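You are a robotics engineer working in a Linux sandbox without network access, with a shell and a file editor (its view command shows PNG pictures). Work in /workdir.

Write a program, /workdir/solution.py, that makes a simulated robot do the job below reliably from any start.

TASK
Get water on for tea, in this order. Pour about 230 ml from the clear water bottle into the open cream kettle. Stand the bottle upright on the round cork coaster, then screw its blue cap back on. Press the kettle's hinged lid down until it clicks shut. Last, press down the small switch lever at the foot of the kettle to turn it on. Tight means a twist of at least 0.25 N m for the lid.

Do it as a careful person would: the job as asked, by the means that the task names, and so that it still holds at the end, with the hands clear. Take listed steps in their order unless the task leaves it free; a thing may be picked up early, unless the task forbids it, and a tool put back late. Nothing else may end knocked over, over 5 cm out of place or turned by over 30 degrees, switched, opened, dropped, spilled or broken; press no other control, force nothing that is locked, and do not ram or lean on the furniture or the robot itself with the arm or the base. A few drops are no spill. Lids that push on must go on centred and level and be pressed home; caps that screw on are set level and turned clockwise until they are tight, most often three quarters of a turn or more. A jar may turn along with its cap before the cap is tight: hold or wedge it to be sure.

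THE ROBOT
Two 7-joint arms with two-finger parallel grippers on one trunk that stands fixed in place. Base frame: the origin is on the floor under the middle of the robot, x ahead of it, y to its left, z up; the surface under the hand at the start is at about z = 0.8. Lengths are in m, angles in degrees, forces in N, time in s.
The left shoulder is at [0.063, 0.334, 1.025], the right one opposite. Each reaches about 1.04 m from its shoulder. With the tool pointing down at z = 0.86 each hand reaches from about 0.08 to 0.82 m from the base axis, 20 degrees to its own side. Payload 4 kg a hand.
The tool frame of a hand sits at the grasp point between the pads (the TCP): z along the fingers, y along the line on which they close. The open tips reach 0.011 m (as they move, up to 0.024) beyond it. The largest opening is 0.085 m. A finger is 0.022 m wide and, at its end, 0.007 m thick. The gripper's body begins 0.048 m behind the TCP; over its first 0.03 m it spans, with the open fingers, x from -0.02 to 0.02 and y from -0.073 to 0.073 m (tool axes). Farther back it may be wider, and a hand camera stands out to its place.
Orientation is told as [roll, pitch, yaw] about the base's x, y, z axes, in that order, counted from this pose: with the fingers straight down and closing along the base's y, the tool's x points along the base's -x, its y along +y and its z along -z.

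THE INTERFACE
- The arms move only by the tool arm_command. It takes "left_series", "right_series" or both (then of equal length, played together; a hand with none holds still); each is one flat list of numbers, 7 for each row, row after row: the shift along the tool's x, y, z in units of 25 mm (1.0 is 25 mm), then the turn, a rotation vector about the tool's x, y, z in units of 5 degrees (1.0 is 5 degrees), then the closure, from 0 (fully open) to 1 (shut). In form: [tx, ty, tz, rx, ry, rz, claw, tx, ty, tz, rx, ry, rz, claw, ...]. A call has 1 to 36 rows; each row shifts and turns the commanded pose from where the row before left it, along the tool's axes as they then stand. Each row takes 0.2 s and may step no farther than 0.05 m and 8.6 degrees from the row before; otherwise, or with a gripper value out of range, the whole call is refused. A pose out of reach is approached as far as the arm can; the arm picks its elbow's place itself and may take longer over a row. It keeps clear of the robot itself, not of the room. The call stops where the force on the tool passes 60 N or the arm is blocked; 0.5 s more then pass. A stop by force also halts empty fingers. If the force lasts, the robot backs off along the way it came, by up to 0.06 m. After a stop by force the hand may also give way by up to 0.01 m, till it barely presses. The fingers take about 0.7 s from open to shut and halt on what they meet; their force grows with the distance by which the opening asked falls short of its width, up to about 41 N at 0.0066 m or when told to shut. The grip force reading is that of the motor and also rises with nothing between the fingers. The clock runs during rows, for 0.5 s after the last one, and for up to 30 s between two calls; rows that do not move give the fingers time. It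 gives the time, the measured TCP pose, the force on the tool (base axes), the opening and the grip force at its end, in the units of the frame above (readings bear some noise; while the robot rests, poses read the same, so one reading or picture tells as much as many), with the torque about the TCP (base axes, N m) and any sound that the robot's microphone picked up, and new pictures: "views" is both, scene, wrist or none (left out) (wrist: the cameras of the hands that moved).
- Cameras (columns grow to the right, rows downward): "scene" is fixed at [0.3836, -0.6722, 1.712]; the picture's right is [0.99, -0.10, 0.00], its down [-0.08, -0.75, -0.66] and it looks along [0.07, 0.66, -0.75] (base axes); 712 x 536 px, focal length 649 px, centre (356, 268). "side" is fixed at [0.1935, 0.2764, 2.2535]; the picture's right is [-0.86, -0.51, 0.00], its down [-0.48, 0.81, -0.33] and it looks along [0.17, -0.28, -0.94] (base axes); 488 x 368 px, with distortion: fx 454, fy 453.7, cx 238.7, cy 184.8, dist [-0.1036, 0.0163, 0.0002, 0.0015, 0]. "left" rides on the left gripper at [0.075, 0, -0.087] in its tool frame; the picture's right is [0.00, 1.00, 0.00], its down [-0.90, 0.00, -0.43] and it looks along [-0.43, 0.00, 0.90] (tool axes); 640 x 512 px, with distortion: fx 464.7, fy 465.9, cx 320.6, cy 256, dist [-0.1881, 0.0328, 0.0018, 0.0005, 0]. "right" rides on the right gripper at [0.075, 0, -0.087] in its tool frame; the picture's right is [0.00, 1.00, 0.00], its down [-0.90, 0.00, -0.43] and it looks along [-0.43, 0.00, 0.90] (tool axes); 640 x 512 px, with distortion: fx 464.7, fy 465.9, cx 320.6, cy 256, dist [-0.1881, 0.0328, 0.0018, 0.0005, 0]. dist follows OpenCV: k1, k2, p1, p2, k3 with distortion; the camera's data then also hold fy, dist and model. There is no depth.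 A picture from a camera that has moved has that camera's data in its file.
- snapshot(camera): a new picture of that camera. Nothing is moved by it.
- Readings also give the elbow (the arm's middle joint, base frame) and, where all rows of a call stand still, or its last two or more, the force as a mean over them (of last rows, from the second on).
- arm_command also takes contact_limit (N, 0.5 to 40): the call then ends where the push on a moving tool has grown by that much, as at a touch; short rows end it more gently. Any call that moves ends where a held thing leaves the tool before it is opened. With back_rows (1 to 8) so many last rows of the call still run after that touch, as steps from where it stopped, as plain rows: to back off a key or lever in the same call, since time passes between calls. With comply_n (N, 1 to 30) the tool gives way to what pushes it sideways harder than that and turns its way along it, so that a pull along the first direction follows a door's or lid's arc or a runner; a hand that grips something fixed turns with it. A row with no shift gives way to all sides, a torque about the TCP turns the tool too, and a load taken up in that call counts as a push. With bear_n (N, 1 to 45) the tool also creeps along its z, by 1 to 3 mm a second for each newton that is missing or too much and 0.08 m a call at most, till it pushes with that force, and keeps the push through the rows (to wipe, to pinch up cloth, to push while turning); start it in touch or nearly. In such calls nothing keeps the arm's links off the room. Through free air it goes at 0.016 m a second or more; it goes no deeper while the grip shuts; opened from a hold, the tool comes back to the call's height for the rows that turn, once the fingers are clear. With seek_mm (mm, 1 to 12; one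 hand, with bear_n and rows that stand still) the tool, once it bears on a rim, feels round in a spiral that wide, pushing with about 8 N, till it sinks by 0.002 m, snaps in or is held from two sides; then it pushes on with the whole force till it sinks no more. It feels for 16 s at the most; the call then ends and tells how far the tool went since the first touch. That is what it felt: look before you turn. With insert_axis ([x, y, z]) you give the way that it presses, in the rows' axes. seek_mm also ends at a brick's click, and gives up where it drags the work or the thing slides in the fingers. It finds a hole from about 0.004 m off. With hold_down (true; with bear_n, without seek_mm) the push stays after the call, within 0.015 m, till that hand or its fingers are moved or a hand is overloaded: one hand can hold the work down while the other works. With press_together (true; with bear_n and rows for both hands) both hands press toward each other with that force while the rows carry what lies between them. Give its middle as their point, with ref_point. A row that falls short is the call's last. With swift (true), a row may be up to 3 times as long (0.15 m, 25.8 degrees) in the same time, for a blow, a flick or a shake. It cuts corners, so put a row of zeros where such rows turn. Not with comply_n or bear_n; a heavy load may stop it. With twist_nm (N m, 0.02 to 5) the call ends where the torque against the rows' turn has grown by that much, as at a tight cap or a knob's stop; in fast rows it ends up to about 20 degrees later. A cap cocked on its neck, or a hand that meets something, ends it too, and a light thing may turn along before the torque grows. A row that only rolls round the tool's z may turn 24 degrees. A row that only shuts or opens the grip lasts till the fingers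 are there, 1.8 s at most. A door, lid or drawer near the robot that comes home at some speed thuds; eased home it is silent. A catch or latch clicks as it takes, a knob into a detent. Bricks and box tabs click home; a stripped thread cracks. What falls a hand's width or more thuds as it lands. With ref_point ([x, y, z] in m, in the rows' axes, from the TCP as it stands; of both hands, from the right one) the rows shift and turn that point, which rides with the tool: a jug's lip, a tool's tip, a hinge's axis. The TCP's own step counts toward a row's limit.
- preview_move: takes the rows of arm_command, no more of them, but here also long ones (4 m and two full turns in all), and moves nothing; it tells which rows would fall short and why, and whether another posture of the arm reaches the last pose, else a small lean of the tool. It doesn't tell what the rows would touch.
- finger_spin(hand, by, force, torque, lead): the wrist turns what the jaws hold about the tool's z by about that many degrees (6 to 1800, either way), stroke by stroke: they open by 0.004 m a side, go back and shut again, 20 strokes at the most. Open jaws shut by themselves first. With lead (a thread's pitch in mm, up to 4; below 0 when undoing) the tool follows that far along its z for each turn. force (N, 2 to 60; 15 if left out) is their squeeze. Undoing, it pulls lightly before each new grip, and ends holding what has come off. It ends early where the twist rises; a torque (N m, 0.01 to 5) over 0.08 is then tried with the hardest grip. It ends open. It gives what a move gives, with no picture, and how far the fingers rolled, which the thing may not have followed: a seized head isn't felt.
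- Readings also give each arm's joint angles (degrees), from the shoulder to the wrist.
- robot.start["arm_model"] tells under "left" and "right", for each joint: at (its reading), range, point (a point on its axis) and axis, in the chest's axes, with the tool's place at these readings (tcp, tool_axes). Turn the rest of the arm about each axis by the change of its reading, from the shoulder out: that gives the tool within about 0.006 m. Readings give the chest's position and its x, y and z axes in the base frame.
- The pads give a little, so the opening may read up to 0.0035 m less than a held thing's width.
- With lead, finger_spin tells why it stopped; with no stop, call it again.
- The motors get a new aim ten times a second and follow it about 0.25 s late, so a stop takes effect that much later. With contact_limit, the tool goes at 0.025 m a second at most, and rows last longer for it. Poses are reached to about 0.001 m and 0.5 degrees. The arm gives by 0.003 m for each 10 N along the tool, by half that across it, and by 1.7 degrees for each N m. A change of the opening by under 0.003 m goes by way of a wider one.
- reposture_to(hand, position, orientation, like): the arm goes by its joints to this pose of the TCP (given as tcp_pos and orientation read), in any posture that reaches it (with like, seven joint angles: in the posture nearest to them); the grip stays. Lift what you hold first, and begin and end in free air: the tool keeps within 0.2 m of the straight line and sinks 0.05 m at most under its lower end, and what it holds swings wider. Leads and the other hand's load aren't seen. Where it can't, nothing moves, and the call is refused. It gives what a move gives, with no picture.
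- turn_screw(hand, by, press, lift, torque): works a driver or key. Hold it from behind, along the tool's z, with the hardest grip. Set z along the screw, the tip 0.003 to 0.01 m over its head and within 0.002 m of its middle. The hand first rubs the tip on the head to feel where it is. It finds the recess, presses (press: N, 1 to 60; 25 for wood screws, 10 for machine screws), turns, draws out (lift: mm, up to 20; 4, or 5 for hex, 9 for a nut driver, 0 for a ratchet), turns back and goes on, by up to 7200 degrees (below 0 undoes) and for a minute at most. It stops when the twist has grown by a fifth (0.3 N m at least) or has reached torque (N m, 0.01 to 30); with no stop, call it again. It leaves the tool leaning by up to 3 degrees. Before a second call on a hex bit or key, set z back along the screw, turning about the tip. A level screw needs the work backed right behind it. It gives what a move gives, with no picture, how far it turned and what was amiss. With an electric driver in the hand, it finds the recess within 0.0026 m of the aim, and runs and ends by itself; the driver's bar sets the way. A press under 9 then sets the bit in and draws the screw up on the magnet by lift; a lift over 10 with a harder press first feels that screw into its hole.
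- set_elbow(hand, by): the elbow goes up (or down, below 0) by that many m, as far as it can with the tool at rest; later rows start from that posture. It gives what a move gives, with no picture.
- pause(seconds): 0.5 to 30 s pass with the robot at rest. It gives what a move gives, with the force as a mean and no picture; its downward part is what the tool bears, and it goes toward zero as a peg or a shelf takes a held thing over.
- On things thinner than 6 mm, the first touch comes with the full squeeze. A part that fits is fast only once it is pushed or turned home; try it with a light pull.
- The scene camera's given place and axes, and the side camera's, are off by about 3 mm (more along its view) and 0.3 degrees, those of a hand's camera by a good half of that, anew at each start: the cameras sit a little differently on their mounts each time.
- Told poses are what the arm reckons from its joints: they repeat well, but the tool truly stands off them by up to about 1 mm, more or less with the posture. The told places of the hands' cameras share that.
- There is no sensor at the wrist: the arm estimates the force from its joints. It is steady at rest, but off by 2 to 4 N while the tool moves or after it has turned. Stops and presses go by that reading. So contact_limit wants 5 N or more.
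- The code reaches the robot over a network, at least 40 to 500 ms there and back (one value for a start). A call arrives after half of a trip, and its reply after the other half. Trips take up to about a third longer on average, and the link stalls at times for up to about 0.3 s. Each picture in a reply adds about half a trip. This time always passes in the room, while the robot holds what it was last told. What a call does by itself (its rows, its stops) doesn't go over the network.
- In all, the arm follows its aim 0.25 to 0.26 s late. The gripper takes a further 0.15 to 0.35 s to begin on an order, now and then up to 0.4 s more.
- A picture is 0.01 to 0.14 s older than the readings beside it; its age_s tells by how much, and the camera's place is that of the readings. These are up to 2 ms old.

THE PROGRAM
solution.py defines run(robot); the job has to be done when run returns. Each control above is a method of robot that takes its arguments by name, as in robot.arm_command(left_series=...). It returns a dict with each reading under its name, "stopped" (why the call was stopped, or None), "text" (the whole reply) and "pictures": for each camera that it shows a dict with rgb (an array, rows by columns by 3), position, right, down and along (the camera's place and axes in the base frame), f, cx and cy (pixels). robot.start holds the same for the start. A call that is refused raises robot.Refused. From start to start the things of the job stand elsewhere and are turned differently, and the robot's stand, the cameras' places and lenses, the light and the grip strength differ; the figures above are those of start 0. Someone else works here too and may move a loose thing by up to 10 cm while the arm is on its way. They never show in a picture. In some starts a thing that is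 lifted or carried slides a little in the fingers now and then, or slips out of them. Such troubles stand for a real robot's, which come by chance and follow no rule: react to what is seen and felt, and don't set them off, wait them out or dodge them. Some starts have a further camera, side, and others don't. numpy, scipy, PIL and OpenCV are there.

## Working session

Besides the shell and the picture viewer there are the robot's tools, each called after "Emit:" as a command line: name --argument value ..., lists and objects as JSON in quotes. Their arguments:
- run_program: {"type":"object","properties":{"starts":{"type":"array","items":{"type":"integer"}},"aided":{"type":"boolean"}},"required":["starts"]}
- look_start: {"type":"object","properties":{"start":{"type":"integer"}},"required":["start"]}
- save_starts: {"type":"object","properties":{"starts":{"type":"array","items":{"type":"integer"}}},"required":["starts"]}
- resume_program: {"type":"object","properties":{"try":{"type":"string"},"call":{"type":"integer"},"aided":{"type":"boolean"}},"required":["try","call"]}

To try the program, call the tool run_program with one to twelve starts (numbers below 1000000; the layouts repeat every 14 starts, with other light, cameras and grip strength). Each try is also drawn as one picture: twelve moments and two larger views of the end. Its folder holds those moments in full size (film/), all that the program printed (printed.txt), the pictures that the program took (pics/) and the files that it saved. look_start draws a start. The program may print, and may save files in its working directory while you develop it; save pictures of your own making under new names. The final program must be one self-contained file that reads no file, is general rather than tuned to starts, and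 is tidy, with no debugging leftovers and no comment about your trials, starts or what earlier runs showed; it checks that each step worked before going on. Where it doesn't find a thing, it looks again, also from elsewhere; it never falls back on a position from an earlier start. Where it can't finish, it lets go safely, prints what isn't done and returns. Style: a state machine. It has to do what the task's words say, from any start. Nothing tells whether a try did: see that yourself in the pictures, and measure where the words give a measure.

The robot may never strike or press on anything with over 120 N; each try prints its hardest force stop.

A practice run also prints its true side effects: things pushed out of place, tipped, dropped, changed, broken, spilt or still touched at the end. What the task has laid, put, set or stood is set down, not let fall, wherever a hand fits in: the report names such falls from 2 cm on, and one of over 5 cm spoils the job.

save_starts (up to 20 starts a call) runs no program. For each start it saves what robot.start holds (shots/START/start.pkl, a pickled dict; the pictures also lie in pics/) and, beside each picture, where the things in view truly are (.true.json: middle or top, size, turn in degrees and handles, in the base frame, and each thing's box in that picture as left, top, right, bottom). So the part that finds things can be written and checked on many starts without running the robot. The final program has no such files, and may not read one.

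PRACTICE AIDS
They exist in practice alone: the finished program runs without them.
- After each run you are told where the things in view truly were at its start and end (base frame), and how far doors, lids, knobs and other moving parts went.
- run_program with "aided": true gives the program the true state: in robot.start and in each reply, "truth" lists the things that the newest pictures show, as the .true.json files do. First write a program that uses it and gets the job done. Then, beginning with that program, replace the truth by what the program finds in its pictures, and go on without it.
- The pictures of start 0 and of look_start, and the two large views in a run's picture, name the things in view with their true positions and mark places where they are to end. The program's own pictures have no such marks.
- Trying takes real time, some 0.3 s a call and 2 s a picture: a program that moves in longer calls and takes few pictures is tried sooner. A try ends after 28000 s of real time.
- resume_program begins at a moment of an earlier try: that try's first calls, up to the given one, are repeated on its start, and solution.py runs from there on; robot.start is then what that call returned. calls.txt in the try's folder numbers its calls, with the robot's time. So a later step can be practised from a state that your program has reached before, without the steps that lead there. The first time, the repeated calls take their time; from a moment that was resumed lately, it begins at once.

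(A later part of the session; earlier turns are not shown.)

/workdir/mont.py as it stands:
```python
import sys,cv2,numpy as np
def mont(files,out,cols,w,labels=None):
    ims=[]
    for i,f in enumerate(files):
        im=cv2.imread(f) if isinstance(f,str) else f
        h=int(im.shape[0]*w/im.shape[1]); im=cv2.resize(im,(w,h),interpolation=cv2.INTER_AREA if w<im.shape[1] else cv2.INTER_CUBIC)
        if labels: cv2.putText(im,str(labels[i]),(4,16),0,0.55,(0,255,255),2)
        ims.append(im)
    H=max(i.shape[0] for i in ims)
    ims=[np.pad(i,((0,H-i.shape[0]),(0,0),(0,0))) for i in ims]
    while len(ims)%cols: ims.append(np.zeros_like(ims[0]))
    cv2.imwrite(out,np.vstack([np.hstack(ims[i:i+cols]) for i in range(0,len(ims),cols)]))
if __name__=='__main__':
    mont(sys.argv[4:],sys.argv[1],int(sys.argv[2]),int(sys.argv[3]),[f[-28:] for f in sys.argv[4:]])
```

View /workdir/v/a.png

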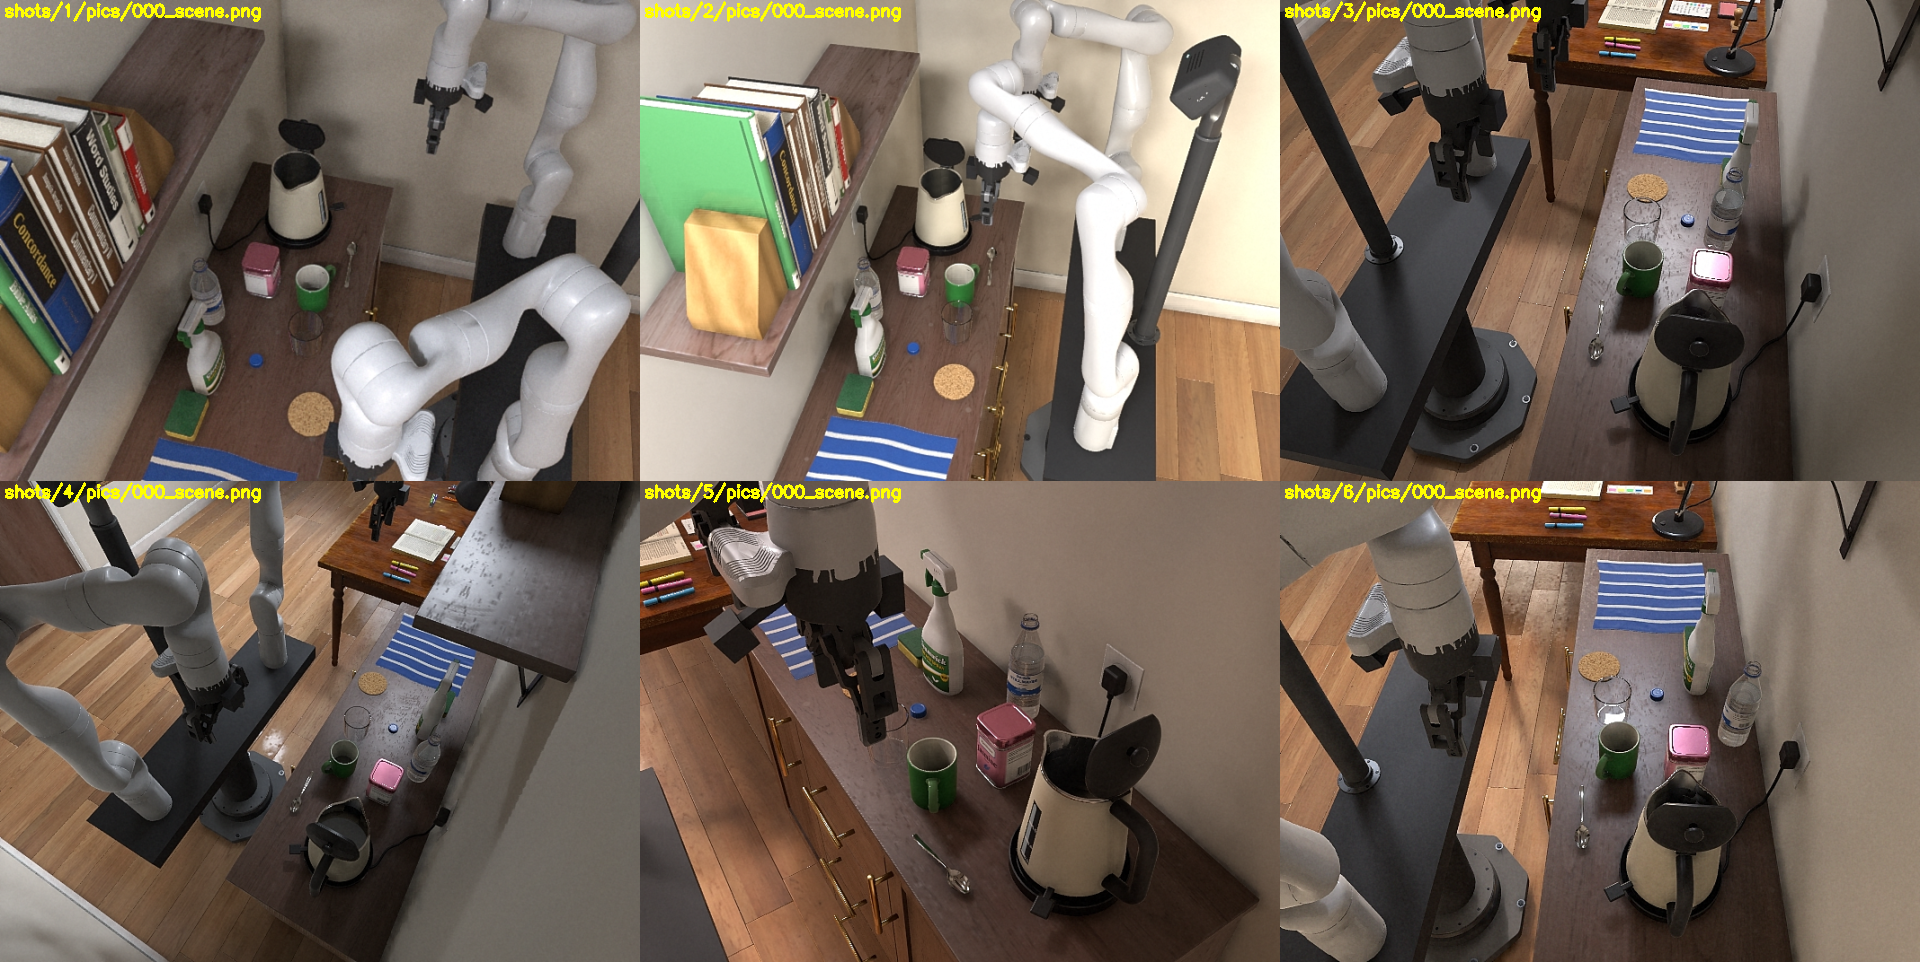

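View /workdir/v/b.png

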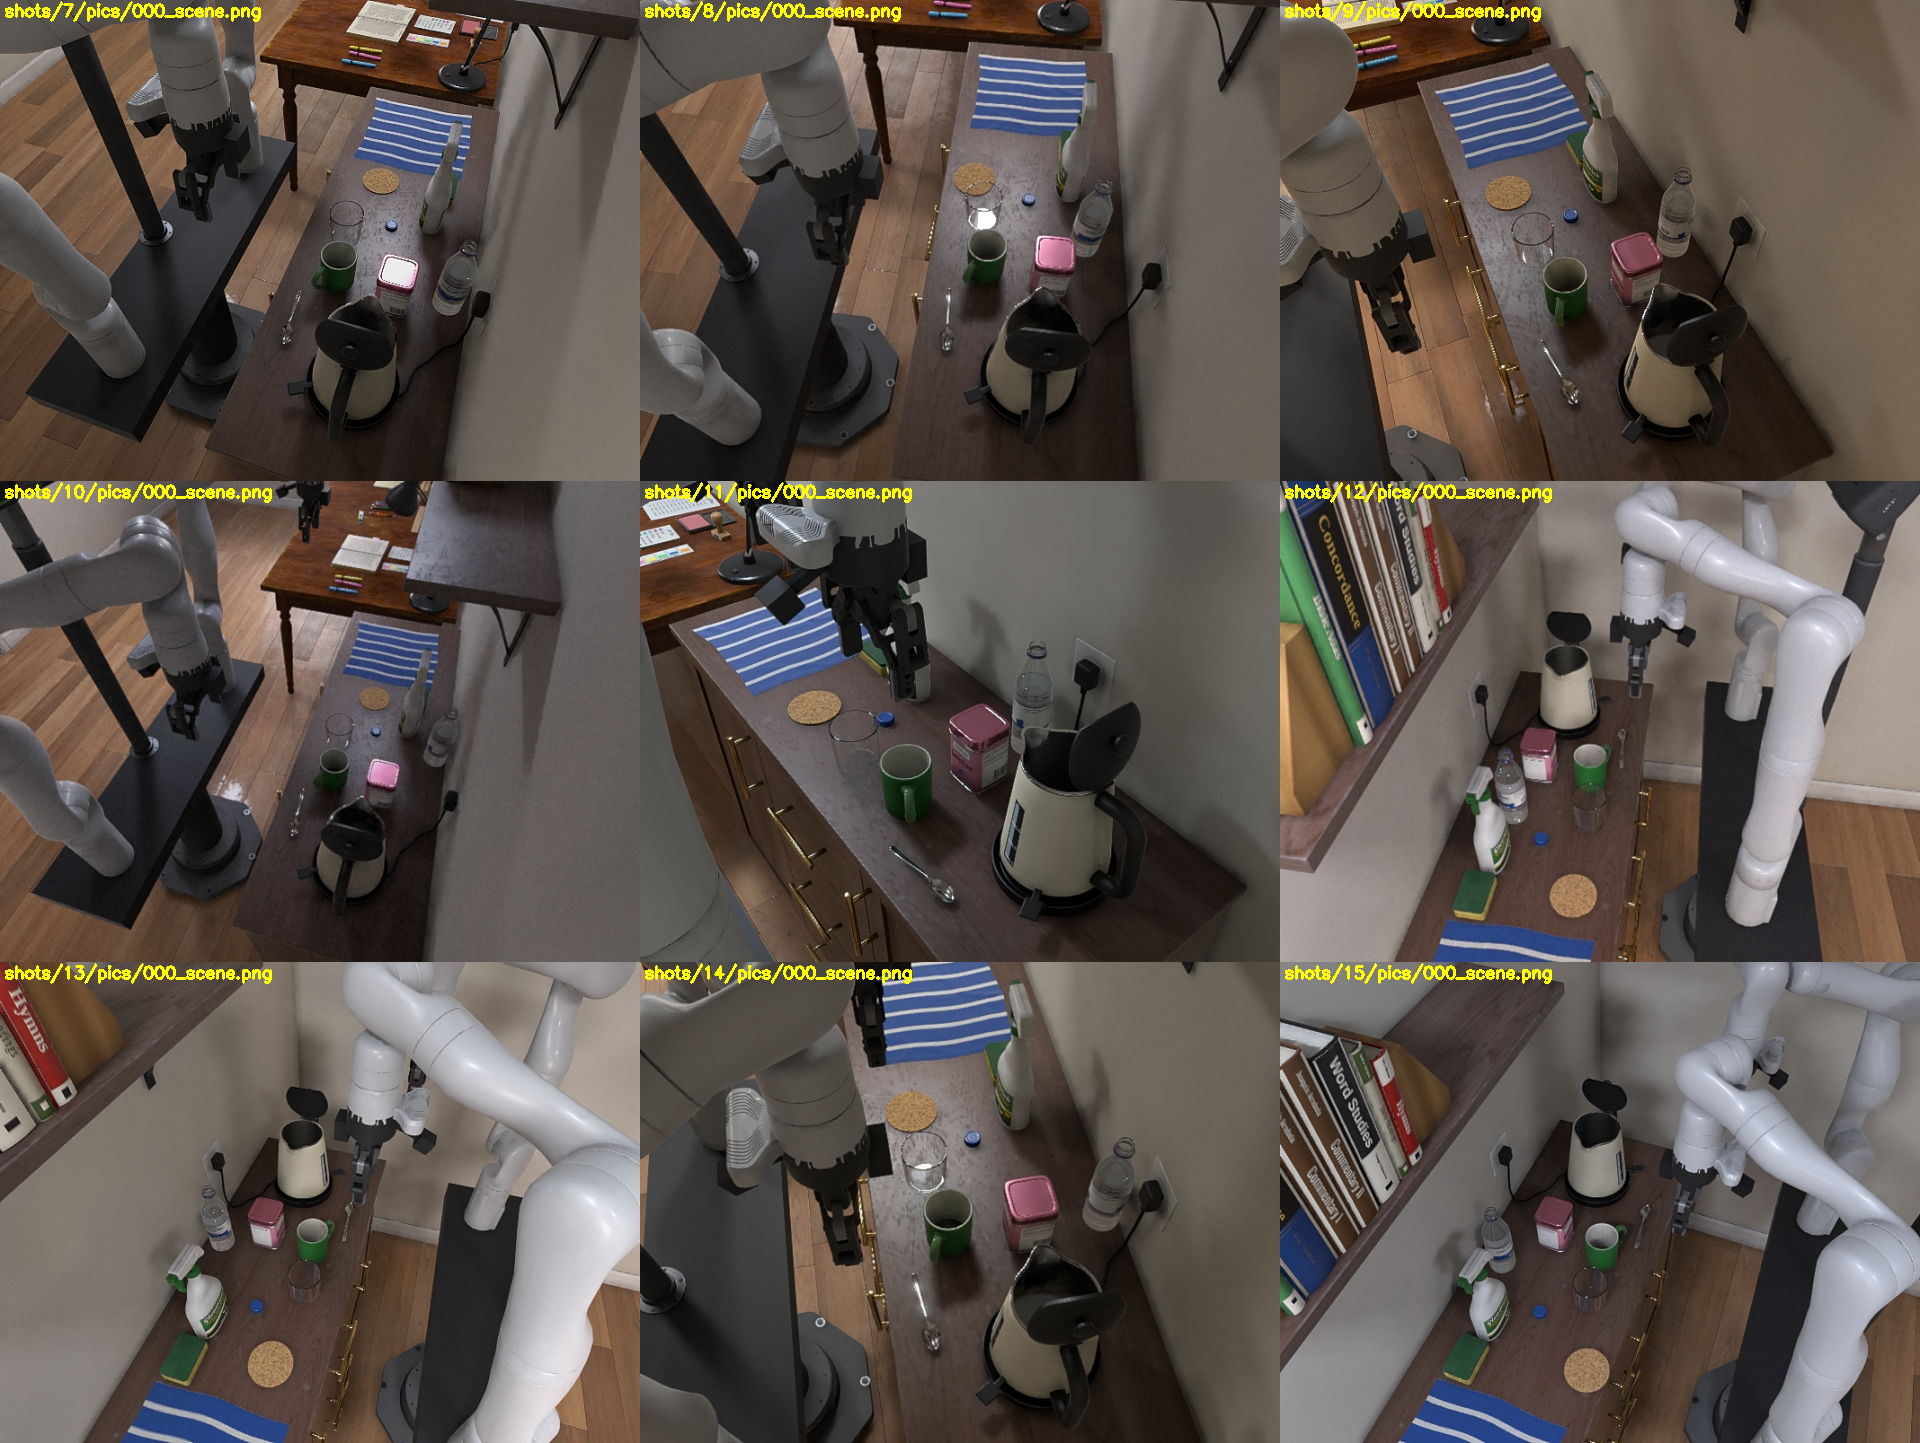

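```bash
cd /workdir; python3 -c "
import cv2,json
from mont import mont
ims=[]
for s in (0,5,7,9,11,12,13,14):
    im=cv2.imread(f'shots/{s}/pics/000_scene.png')
    t=[t for t in json.load(open(f'shots/{s}/pics/000_scene.true.json'))['things'] if t['name']=='water bottle'][0]
    l,tp,r,b=t['box']; cx,cy=(l+r)//2,(tp+b)//2
    ims.append(im[cy-75:cy+75,cx-40:cx+40])
mont(ims,'v/a.png',4,360)
mont([cv2.imread('shots/5/pics/000_scene.png')[0:320,40:360],cv2.imread('shots/14/pics/000_scene.png')[40:360,20:340]],'v/b.png',2,700)
"
```

```text
(no output)
```

View /workdir/v/a.png

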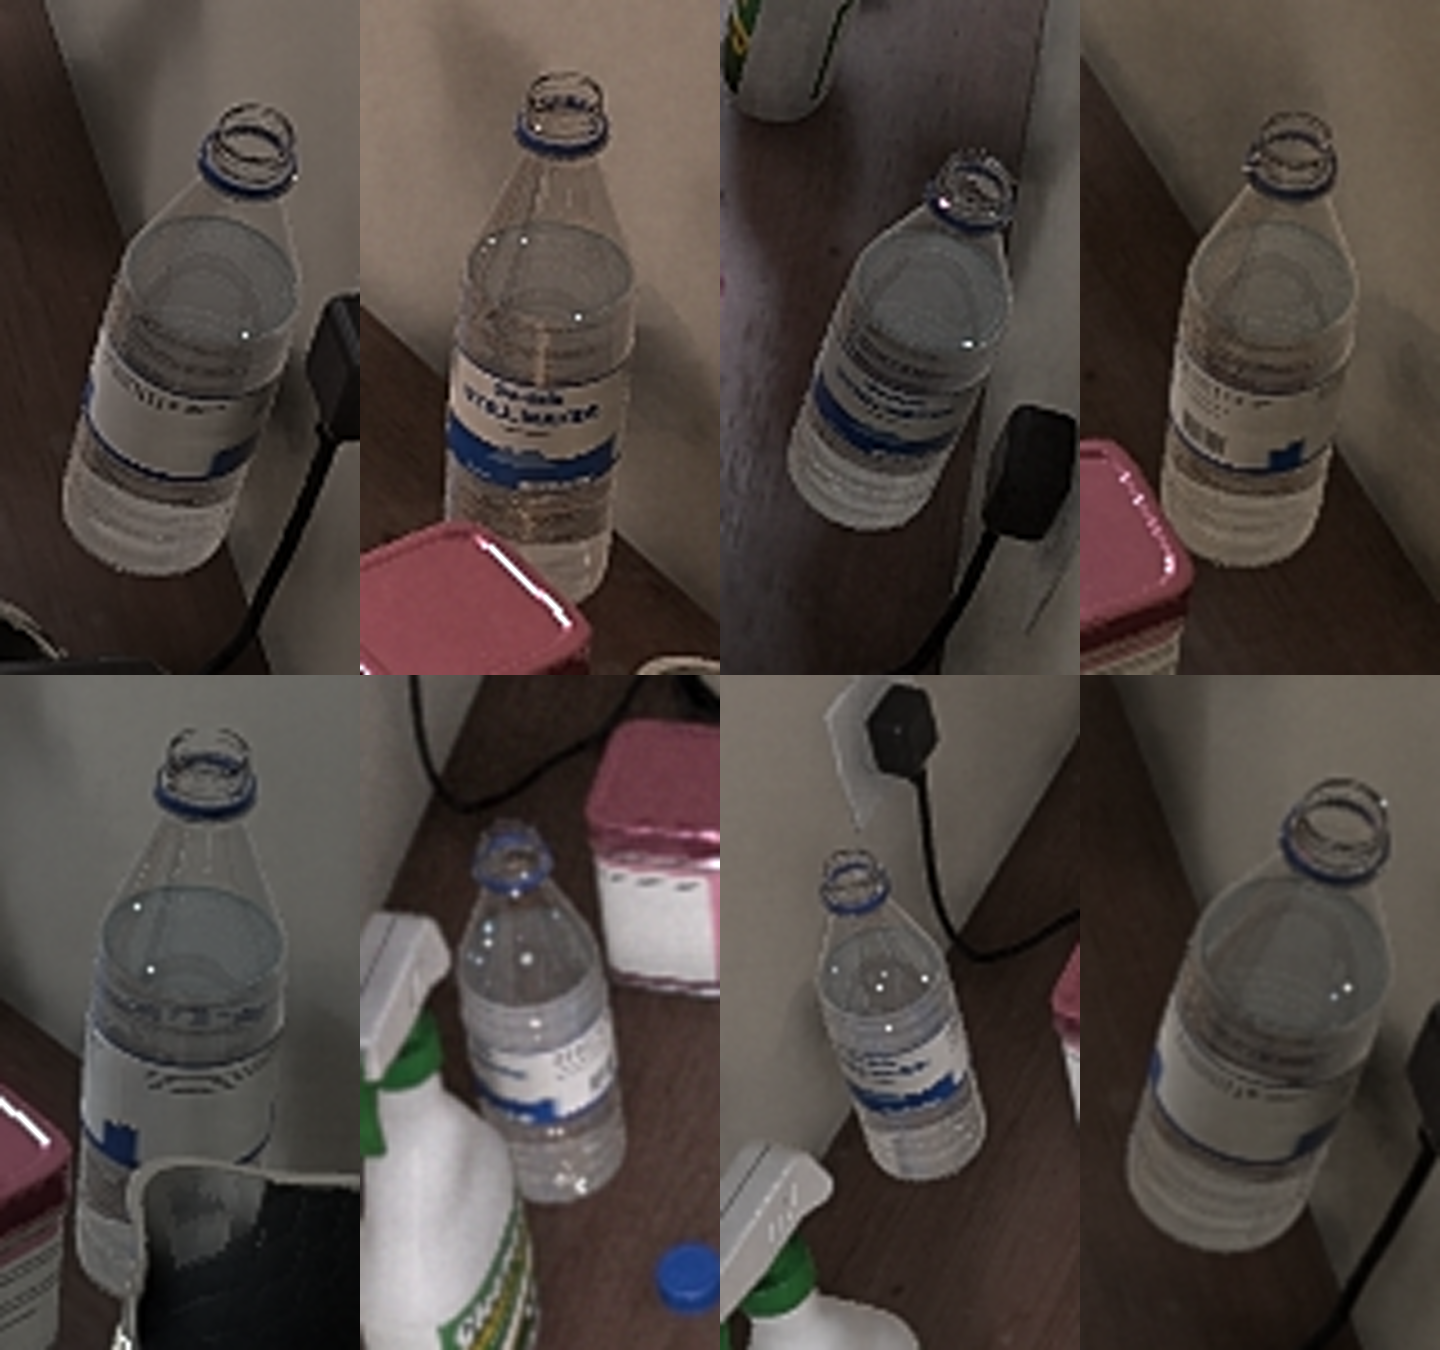

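View /workdir/v/b.png

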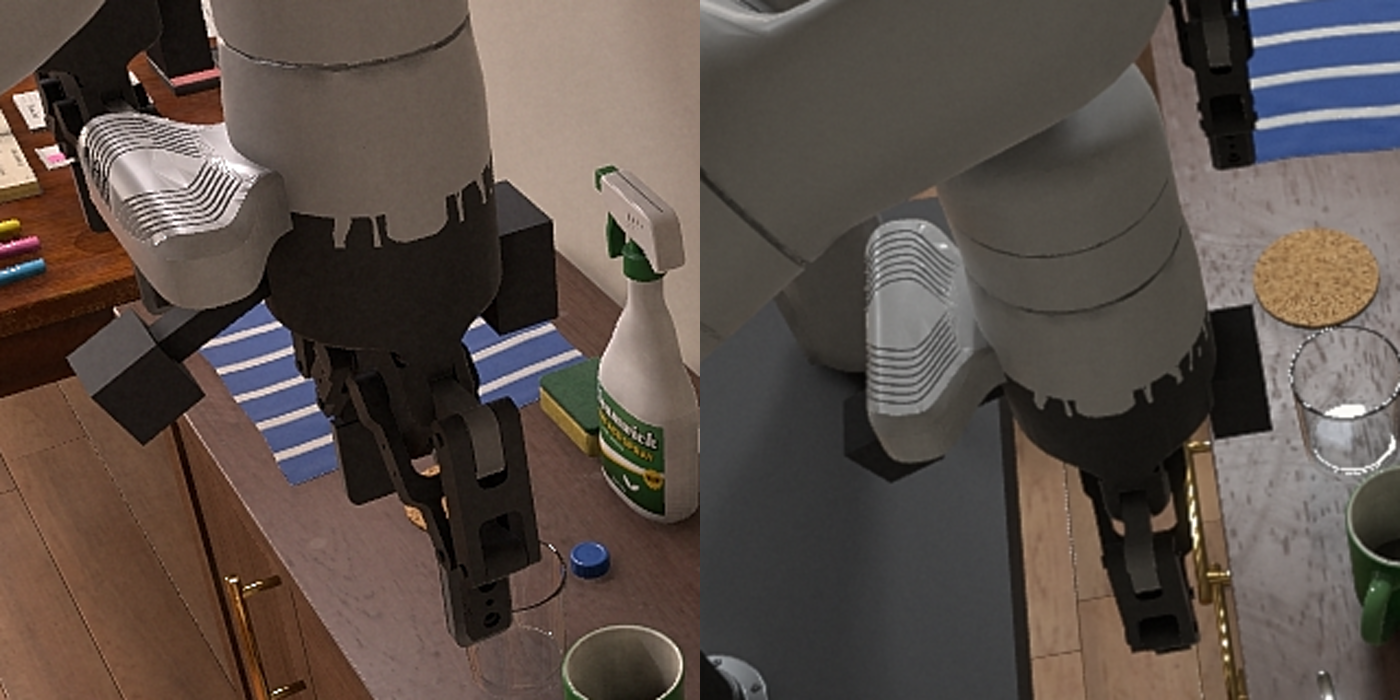

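```bash
cd /workdir; mkdir -p dev; cat > dev/base.py <<'E'
import math, pickle
import numpy as np, cv2
from scipy.spatial.transform import Rotation as Rot
DOWN=np.diag([-1.,1.,-1.])
def rot(v): return Rot.from_rotvec(v).as_matrix()
def rvec(R): return Rot.from_matrix(R).as_rotvec()
def aim(heading,dip):
    h,d=np.radians([heading,dip])
    z=np.array([np.cos(d)*np.cos(h),np.cos(d)*np.sin(h),-np.sin(d)])
    x=np.array([np.sin(d)*np.cos(h),np.sin(d)*np.sin(h),np.cos(d)])
    return np.column_stack([x,np.cross(z,x),z])
CAMP=np.array([.075,0,-.087])
def look(target,heading,dip,dist):
    R=aim(heading,dip-25.5)
    return np.array(target)-aim(heading,dip)[:,2]*dist-R@CAMP,R
class Rig:
    def __init__(s,robot):
        s.robot=robot; s.r=dict(robot.start); s.claw={'left':0.,'right':0.}; s.log=[]
    def pose(s,h):
        return np.array(s.r[h+'_tcp_pos']),Rot.from_euler('xyz',s.r[h+'_orientation'],degrees=True).as_matrix()@DOWN
    def note(s,r):
        s.r.update(r); s.last=r; return r
    def rows(s,h,poses,step=.04,turn=8.):
        p,R=s.pose(h); out=[]
        for q,Q in poses:
            q=np.array(q,float); w=rvec(R.T@Q)
            n=max(1,math.ceil(max(np.linalg.norm(q-p)/step,np.degrees(np.linalg.norm(w))/turn)))
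            d=(q-p)/n
            for i in range(n):
                out.append([*(R.T@d/.025),*(np.degrees(w/n)/5),s.claw[h]]); R=R@rot(w/n)
            p=q
        return out
    def send(s,h,rows,**kw):
        for i in range(0,len(rows),36):
            r=s.note(s.robot.arm_command(**{h+'_series':[float(v) for row in rows[i:i+36] for v in row]},**kw))
            if r['stopped']: print('STOPPED',r['stopped']); break
        return r
    def go(s,h,*poses,step=.04,turn=8.,**kw):
        r=s.send(h,s.rows(h,poses,step,turn),**kw)
        p,R=s.pose(h)
        print(h,'t',r['clock'],'p',p,'err mm',np.round((p-poses[-1][0])*1000,1),'deg',round(np.degrees(np.linalg.norm(rvec(R.T@poses[-1][1]))),1),'q',s.r[h+'_joint angles'],'elb',s.r[h+'_elbow'],'F',s.r[h+'_contact_force'])
        return r
    def grip(s,h,c):
        s.claw[h]=c; r=s.send(h,[[0]*6+[c]]); print('grip',r[h+'_gripper_width'],r[h+'_grip_force']); return r
    def snap(s,cam):
        r=s.robot.snapshot(camera=cam); s.log.append((cam,r)); return r['pictures'][cam]
E
cat > dev/e1.py <<'E'
def run(robot):
    g=Rig(robot)
    r=g.go('left',([.35,.30,1.22],aim(180,90)))
    print(r['text']); print(r.keys())
    p,_=g.pose('right')
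    g.go('right',(p,aim(90,90)),(p,aim(20,90)))
    # gripper side views
    g.go('right',look([.35,.30,1.29],90,10,.33)); g.snap('right')
    g.grip('left',.65); g.snap('right'); g.snap('left')
    g.go('left',([.35,.30,1.22],aim(270,90))); g.snap('right')
    g.grip('left',0); g.snap('right')
    g.grip('left',1); g.snap('right'); g.snap('left')
    g.grip('left',0)
    g.go('left',([.35,.45,1.22],aim(300,90)))
    g.go('right',look([.716,-.034,.93],10,35,.30)); g.snap('right')
    g.go('right',look([.716,-.034,.95],10,35,.2)); g.snap('right')
    g.go('right',look([.55,0.05,.85],0,60,.5)); g.snap('right')
    g.go('right',look([.55,-.25,.95],0,60,.36)); g.snap('right')
    g.go('right',look([.55,-.28,.98],0,25,.33)); g.snap('right')
    g.go('right',look([.55,-.28,.98],0,45,.36)); 
    g.go('right',look([.55,-.25,1.0],0,88,.30)); g.snap('right')
    g.go('right',look([.45,-.1,1.0],0,70,.36)); 
    g.go('left',look([.5,.2,.8],0,80,.45)); g.snap('left')
    g.go('left',look([.53,.15,.8],0,70,.25)); g.snap('left')
    r=robot.snapshot(camera='scene'); print(r.keys(), r['text'])
    print(robot.preview_move(right_series=[0,0,4,0,0,0,0]))
E
cat dev/base.py dev/e1.py > solution.py
```

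```text
(no output)
```

Emit:
run_program --starts '[0]' --aided true

```text
start 0: the program ran to its end; ended at 58 s after 36 calls; force stops 0; side effects: none; picture: runs/002_start0/film.png
truly, at the start (base frame, m): water bottle middle [0.716, -0.034, 0.906], turned 76.0 degrees; kettle middle [0.55, -0.284, 0.914], turned -90.0 degrees; coaster top [0.428, 0.259, 0.806], turned 88.0 degrees; kettle lid middle [0.55, -0.305, 1.072], turned to 82.0 degrees (shut 0.0, open 82.0); kettle switch middle [0.453, -0.308, 0.838], turned to 0.0 degrees (shut 0.0, open 14.0); lid middle [0.58, -0.04, 0.907], turned -90.0 degrees; mug middle [0.44, -0.04, 0.847], turned -120.0 degrees; tumbler middle [0.43, 0.1, 0.846], turned -90.0 degrees; teaspoon middle [0.385, -0.15, 0.807], turned -85.0 degrees; tea tin middle [0.58, -0.04, 0.856], turned -90.0 degrees; spray bottle middle [0.62, 0.23, 0.935], turned -90.0 degrees
truly, at the end (base frame, m): water bottle middle [0.716, -0.034, 0.906], turned 76.0 degrees; kettle middle [0.55, -0.284, 0.914], turned -90.0 degrees; coaster top [0.428, 0.259, 0.806], turned 88.0 degrees; kettle lid middle [0.55, -0.305, 1.072], turned to 82.0 degrees (shut 0.0, open 82.0); kettle switch middle [0.453, -0.308, 0.838], turned to 0.0 degrees (shut 0.0, open 14.0); tumbler middle [0.43, 0.1, 0.846], turned -90.0 degrees; lid middle [0.53, 0.17, 0.806], turned -90.0 degrees; coaster middle [0.428, 0.259, 0.803], turned 88.0 degrees; spray bottle middle [0.62, 0.23, 0.935], turned -90.0 degrees; mug middle [0.44, -0.04, 0.847], turned -120.0 degrees; lid middle [0.58, -0.04, 0.907], turned -90.0 degrees; tea tin middle [0.58, -0.04, 0.856], turned -90.0 degrees; sponge middle [0.63, 0.335, 0.816]; top sideboard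 drawer middle [0.47, 0.15, 0.631], slid to 0.0 (shut 0.0, open 0.308); teaspoon middle [0.385, -0.15, 0.807], turned -85.0 degrees; kettle base plug middle [0.745, -0.11, 0.98], turned -90.0 degrees
truly, parts that move: kettle lid turns from 0 (shut) to 82 (open) degrees: 82 at the start, 82 to 82 on the way, 82 at the end; kettle switch turns from 0 (shut) to 14 (open) degrees: 0 at the start, 0 to 0 on the way, 0 at the end; spray bottle trigger turns from 0 (shut) to 20 (open) degrees: -0 at the start, -0 to -0 on the way, -0 at the end; top sideboard drawer slides from 0 (shut) to 308 (open) mm: 0 at the start, 0 to 0 on the way, 0 at the end
'', 'truth': [{'name': 'water bottle', 'centre': [0.716, -0.034, 0.906], 'size': [0.064, 0.064, 0.213], 'yaw': 76.0, 'tilt': 0, 'foot_top_z': [0.8, 1.013]}, {'name': 'kettle', 'centre': [0.55, -0.284, 0.914], 'size': [0.219, 0.156, 0.196], 'yaw': -90.0, 'tilt': 0, 'foot_top_z': [0.816, 1.012], 'handles': [[0.55, -0.377, 0.929]]}, {'name': 'coaster', 'top': [0.428, 0.259, 0.806], 'size': [0.08, 0.08], 'yaw': 88.0}, {'name': 'kettle lid', 'centre': [0.55, -0.305, 1.072], 'handles': [[0.55, -0.327, 1.092]], 'moves': 'turns', 'axis': [1.0, 0.0, 0.0], 'pivot': [0.55, -0.314, 1.015], 'now': 82.0, 'shut_open': [0.0, 82.0]}, {'name': 'kettle switch', 'centre': [0.453, -0.308, 0.838], 'handles': [[0.449, -0.31, 0.842]], 'moves': 'turns', 'axis': [0.5, -0.87, 0.0], 'pivot': [0.487, -0.288, 0.838], 'now': 0.0, 'shut_open': [0.0, 14.0]}, {'name': 'tumbler', 'centre': [0.43, 0.1, 0.846], 'size': [0.08, 0.078, 0.092], 'yaw': -90.0, 'tilt': 0, 'foot_top_z': [0.8, 0.892]}, {'name': 'lid', 'centre': [0.53, 0.17, 0.806], 'size': [0.032, 0.032, 0.013], 'yaw': -90.0, 'tilt': 0, 'foot_top_z': [0.8, 0.813]}, {'name': 'coaster', 'centre': [0.428,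 0.259, 0.803], 'size': [0.1, 0.1, 0.006], 'yaw': 88.0, 'tilt': 0, 'foot_top_z': [0.8, 0.806]}, {'name': 'spray bottle', 'centre': [0.62, 0.23, 0.935], 'size': [0.111, 0.058, 0.27], 'yaw': -90.0, 'tilt': 0, 'foot_top_z': [0.8, 1.07]}, {'name': 'mug', 'centre': [0.44, -0.04, 0.847], 'size': [0.116, 0.078, 0.095], 'yaw': -120.0, 'tilt': 0, 'foot_top_z': [0.8, 0.895], 'handles': [[0.413, -0.087, 0.855]]}, {'name': 'lid', 'centre': [0.58, -0.04, 0.907], 'size': [0.082, 0.082, 0.018], 'yaw': -90.0, 'tilt': 0, 'foot_top_z': [0.898, 0.916]}, {'name': 'tea tin', 'centre': [0.58, -0.04, 0.856], 'size': [0.074, 0.074, 0.113], 'yaw': -90.0, 'tilt': 0, 'foot_top_z': [0.8, 0.913]}, {'name': 'sponge', 'centre': [0.63, 0.335, 0.816], 'corners': [[0.66, 0.29, 0.803], [0.66, 0.38, 0.803], [0.6, 0.38, 0.803], [0.6, 0.29, 0.829]], 'top_z': 0.832}, {'name': 'top sideboard drawer', 'centre': [0.47, 0.15, 0.631], 'handles': [[0.3, 0.15, 0.66]], 'moves': 'slides', 'axis': [-1.0, 0.0, 0.0], 'now': 0.0, 'shut_open': [0.0, 0.308]}, {'name': 'teaspoon', 'centre': [0.385, -0.15, 0.807], 'size': [0.14, 0.029, 0.014], 'yaw': -85.0, 'tilt': 0, 'foot_top_z': [0.8, 0.814], 'handles': [[0.383, -0.131, 0.807]]}, {'name': 'kettle base plug', 'centre': [0.745, -0.11, 0.98], 'size': [0.036, 0.04, 0.043], 'yaw': -90.0, 'tilt': 90, 'foot_top_z': [0.96, 1.0]}], 'pictures': {}}
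```

```bash
cd /workdir; ls runs/002_start0 runs/002_start0/pics | tr '\n' ' '; cut -c1-260 runs/002_start0/printed.txt | head -70; head -c 600 runs/002_start0/calls.txt
```

```text
runs/002_start0: calls.txt film film.png pics printed.txt solution.py  runs/002_start0/pics: 000_left.json 000_left.png 000_right.json 000_right.png 000_scene.json 000_scene.png 000_side.json 000_side.png 005_right.json 005_right.png 008_right.json 008_right.png 009_left.json 009_left.png 012_right.json 012_right.png 014_right.json 014_right.png 016_right.json 016_right.png 018_left.json 018_left.png 023_right.json 023_right.png 025_right.json 025_right.png 028_right.json 028_right.png 030_right.json 030_right.png 032_right.json 032_right.png 036_right.json 036_right.png 040_left.json 040_left.png 043_left.json 043_left.png 044_scene.json 044_scene.png left t 2.3 p [0.3492 0.2998 1.2198] err mm [-0.8 -0.2 -0.2] deg 0.2 q [14.0, -1.9, 8.0, 76.5, 0.1, 105.4, 174.1] elb [0.0482, 0.339, 1.4449] F [0.6, 0.9, -1.6]
clock: 2.3
left_tcp_pos: [0.3492, 0.2998, 1.2198]
left_orientation: [-0.2, -0.1, 0.0]
left_contact_force: [0.6, 0.9, -1.6]
left_wrist_torque: [-0.15, 0.0, 0.02]
left_gripper_width: 0.0853
left_grip_force: 0.0
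left_joint angles: [14.0, -1.9, 8.0, 76.5, 0.1, 105.4, 174.1]
left_elbow: [0.0482, 0.339, 1.4449]
right_tcp_pos: [0.3252, -0.1889, 1.2215]
right_orientation: [0.0, -0.1, 0.0]
right_contact_force: [1.3, -2.0, -0.2]
right_wrist_torque: [0.26, 0.15, -0.06]
right_gripper_width: 0.0853
right_grip_force: 0.0
right_joint angles: [34.6, -0.6, 6.8, 74.8, 0.1, 105.7, 152.2]
right_elbow: [0.06, -0.3361, 1.4459]
left joints allow a turn about the tool's z of: [0.0, -350.0]
chest position: [0.0, -0.0001, 1.0247]
chest axes: [[1.0, 0.0001, 0.0], [-0.0001, 1.0, 0.0], [0.0, 0.0, 1.0]]
dict_keys(['stopped', 'text', 'clock', 'left_tcp_pos', 'left_orientation', 'left_contact_force', 'left_wrist_torque', 'left_gripper_width', 'left_grip_force', 'left_joint angles', 'left_elbow', 'right_tcp_pos', 'right_orientation', 'right_contact_force', 'righ
right t 7.3 p [ 0.3255 -0.1891  1.2211] err mm [ 0.3 -0.2 -0.4] deg 0.3 q [31.3, -0.4, 3.9, 74.7, -0.3, 105.7, -7.4] elb [0.0609, -0.3359, 1.446] F [-2.4, 1.9, -0.8]
right t 12.2 p [0.3504 0.079  1.2976] err mm [ 0.4  0.1 -0.7] deg 0.6 q [69.7, 17.5, 61.2, 124.0, -119.3, 102.8, 129.6] elb [0.114, -0.2091, 1.4239] F [5.0, 3.3, 2.3]
grip 0.03 0.1
left t 18.7 p [0.3499 0.3    1.2195] err mm [-0.1  0.  -0.5] deg 0.2 q [11.4, -1.6, 5.6, 76.1, 0.0, 105.6, 84.3] elb [0.0497, 0.3371, 1.445] F [3.0, -3.6, -7.2]
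grip 0.0848 0.2
grip 0.0 30.6
grip 0.0853 0.0
left t 28.1 p [0.3492 0.4507 1.22  ] err mm [-0.8  0.7  0. ] deg 0.4 q [-3.3, 0.7, 20.4, 73.8, -0.6, 105.3, 83.4] elb [0.0669, 0.336, 1.445] F [4.0, -5.5, -9.7]
right t 32.9 p [0.4582 0.0019 1.1436] err mm [-88.1  65.8 129.9] deg 37.9 q [14.3, 15.9, -18.9, 144.8, -165.2, 70.6, 175.2] elb [0.1712, -0.308, 1.4299] F [4.0, 3.7, 2.7]
right t 34.7 p [ 0.5015 -0.0128  1.1019] err mm [-125.5   36.9  125.5] deg 28.9 q [31.6, 21.9, -1.3, 143.7, -174.7, 74.1, 175.2] elb [0.197, -0.2521, 1.4148] F [2.4, 4.4, 2.4]
right t 40.5 p [0.349  0.0435 1.1641] err mm [19.8 -6.5 -7.8] deg 5.9 q [148.3, 37.7, 102.1, 105.8, -169.3, -40.8, 119.3] elb [-0.156, -0.1811, 1.3538] F [2.2, 3.1, 0.8]
right t 43.5 p [ 0.3996 -0.2503  1.1505] err mm [ 0.4 -0.3 -0.2] deg 0.4 q [175.8, 31.8, 165.3, 130.8, -175.1, -25.7, 164.5] elb [-0.1611, -0.2961, 1.382] F [3.1, 3.0, 1.1]
right t 45.2 p [ 0.3835 -0.2578  1.1237] err mm [44.9 22.2 78.5] deg 26.0 q [172.7, 37.4, 162.9, 145.0, -171.4, -7.4, 159.6] elb [-0.193, -0.2799, 1.3579] F [2.1, 4.3, 1.4]
right t 46.8 p [ 0.3816 -0.2595  1.1262] err mm [29.2 20.5 -8.6] deg 6.0 q [173.5, 37.9, 163.9, 144.7, -171.1, -8.3, 159.7] elb [-0.1962, -0.2831, 1.3559] F [1.2, 3.2, 2.2]
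right t 48.8 p [ 0.5134 -0.2508  1.1885] err mm [ 0.2 -0.8  0.5] deg 0.3 q [173.2, -0.2, 163.1, 86.7, -174.9, -66.0, 168.7] elb [0.0621, -0.3121, 1.446] F [0.6, 2.9, -1.9]
right t 51.3 p [ 0.3355 -0.0994  1.2218] err mm [-0.9  0.6 -2. ] deg 0.4 q [168.2, 29.7, 135.0, 101.9, -174.3, -61.5, 142.6] elb [-0.144, -0.271, 1.3879] F [1.6, 3.3, 0.5]
left t 54.0 p [0.4115 0.2003 1.1272] err mm [ 0.2  0.3 -1.6] deg 0.6 q [-36.2, -22.3, -46.4, 111.5, -10.5, 49.8, -8.8] elb [-0.076, 0.2391, 1.4121] F [2.6, -5.9, -8.5]
left t 56.8 p [0.4554 0.1496 0.9216] err mm [ 1.4 -0.4  1.1] deg 0.4 q [-92.3, -27.9, -118.6, 138.2, -9.2, -11.3, -28.3] elb [0.0529, 0.1281, 1.394] F [3.5, -5.2, -7.8]
dict_keys(['stopped', 'text', 'taken', 'truth', 'pictures']) taken
{'stopped': None, 'text': 'every row is in reach', 'every row is in reach': '', 'truth': [{'name': 'water bottle', 'centre': [0.716, -0.034, 0.906], 'size': [0.064, 0.064, 0.213], 'yaw': 76.0, 'tilt': 0, 'foot_top_z': [0.8, 1.013]}, {'name': 'kettle', 'centre'
1 2.3 s arm_command
2 7.3 s arm_command
3 12.2 s arm_command
4 12.5 s snapshot
5 14.5 s arm_command
6 14.9 s snapshot
7 15.3 s snapshot
8 18.7 s arm_command
9 19.0 s snapshot
10 21.2 s arm_command
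11 21.5 s snapshot
12 23.4 s arm_command
13 23.7 s snapshot
14 24.2 s snapshot
15 26.4 s arm_command
16 28.1 s arm_command
17 32.9 s arm_command
18 33.2 s snapshot
19 34.7 s arm_command
20 35.0 s snapshot
21 40.5 s arm_command
22 40.8 s snapshot
23 43.5 s arm_command
24 43.8 s snapshot
25 45.2 s arm_command
26 45.5 s snapshot
27 46.8 s arm_command
28 48.8 s arm_command
29 49.2 s snapshot
30 51.3 s ar
```

```bash
cd /workdir; P=runs/002_start0/pics; python3 mont.py v/a.png 3 640 $P/005_right.png $P/008_right.png $P/009_left.png $P/012_right.png $P/014_right.png $P/016_right.png; python3 mont.py v/b.png 3 640 $P/023_right.png $P/025_right.png $P/028_right.png $P/030_right.png $P/032_right.png $P/036_right.png $P/040_left.png $P/043_left.png $P/044_scene.png
```

```text
(no output)
```

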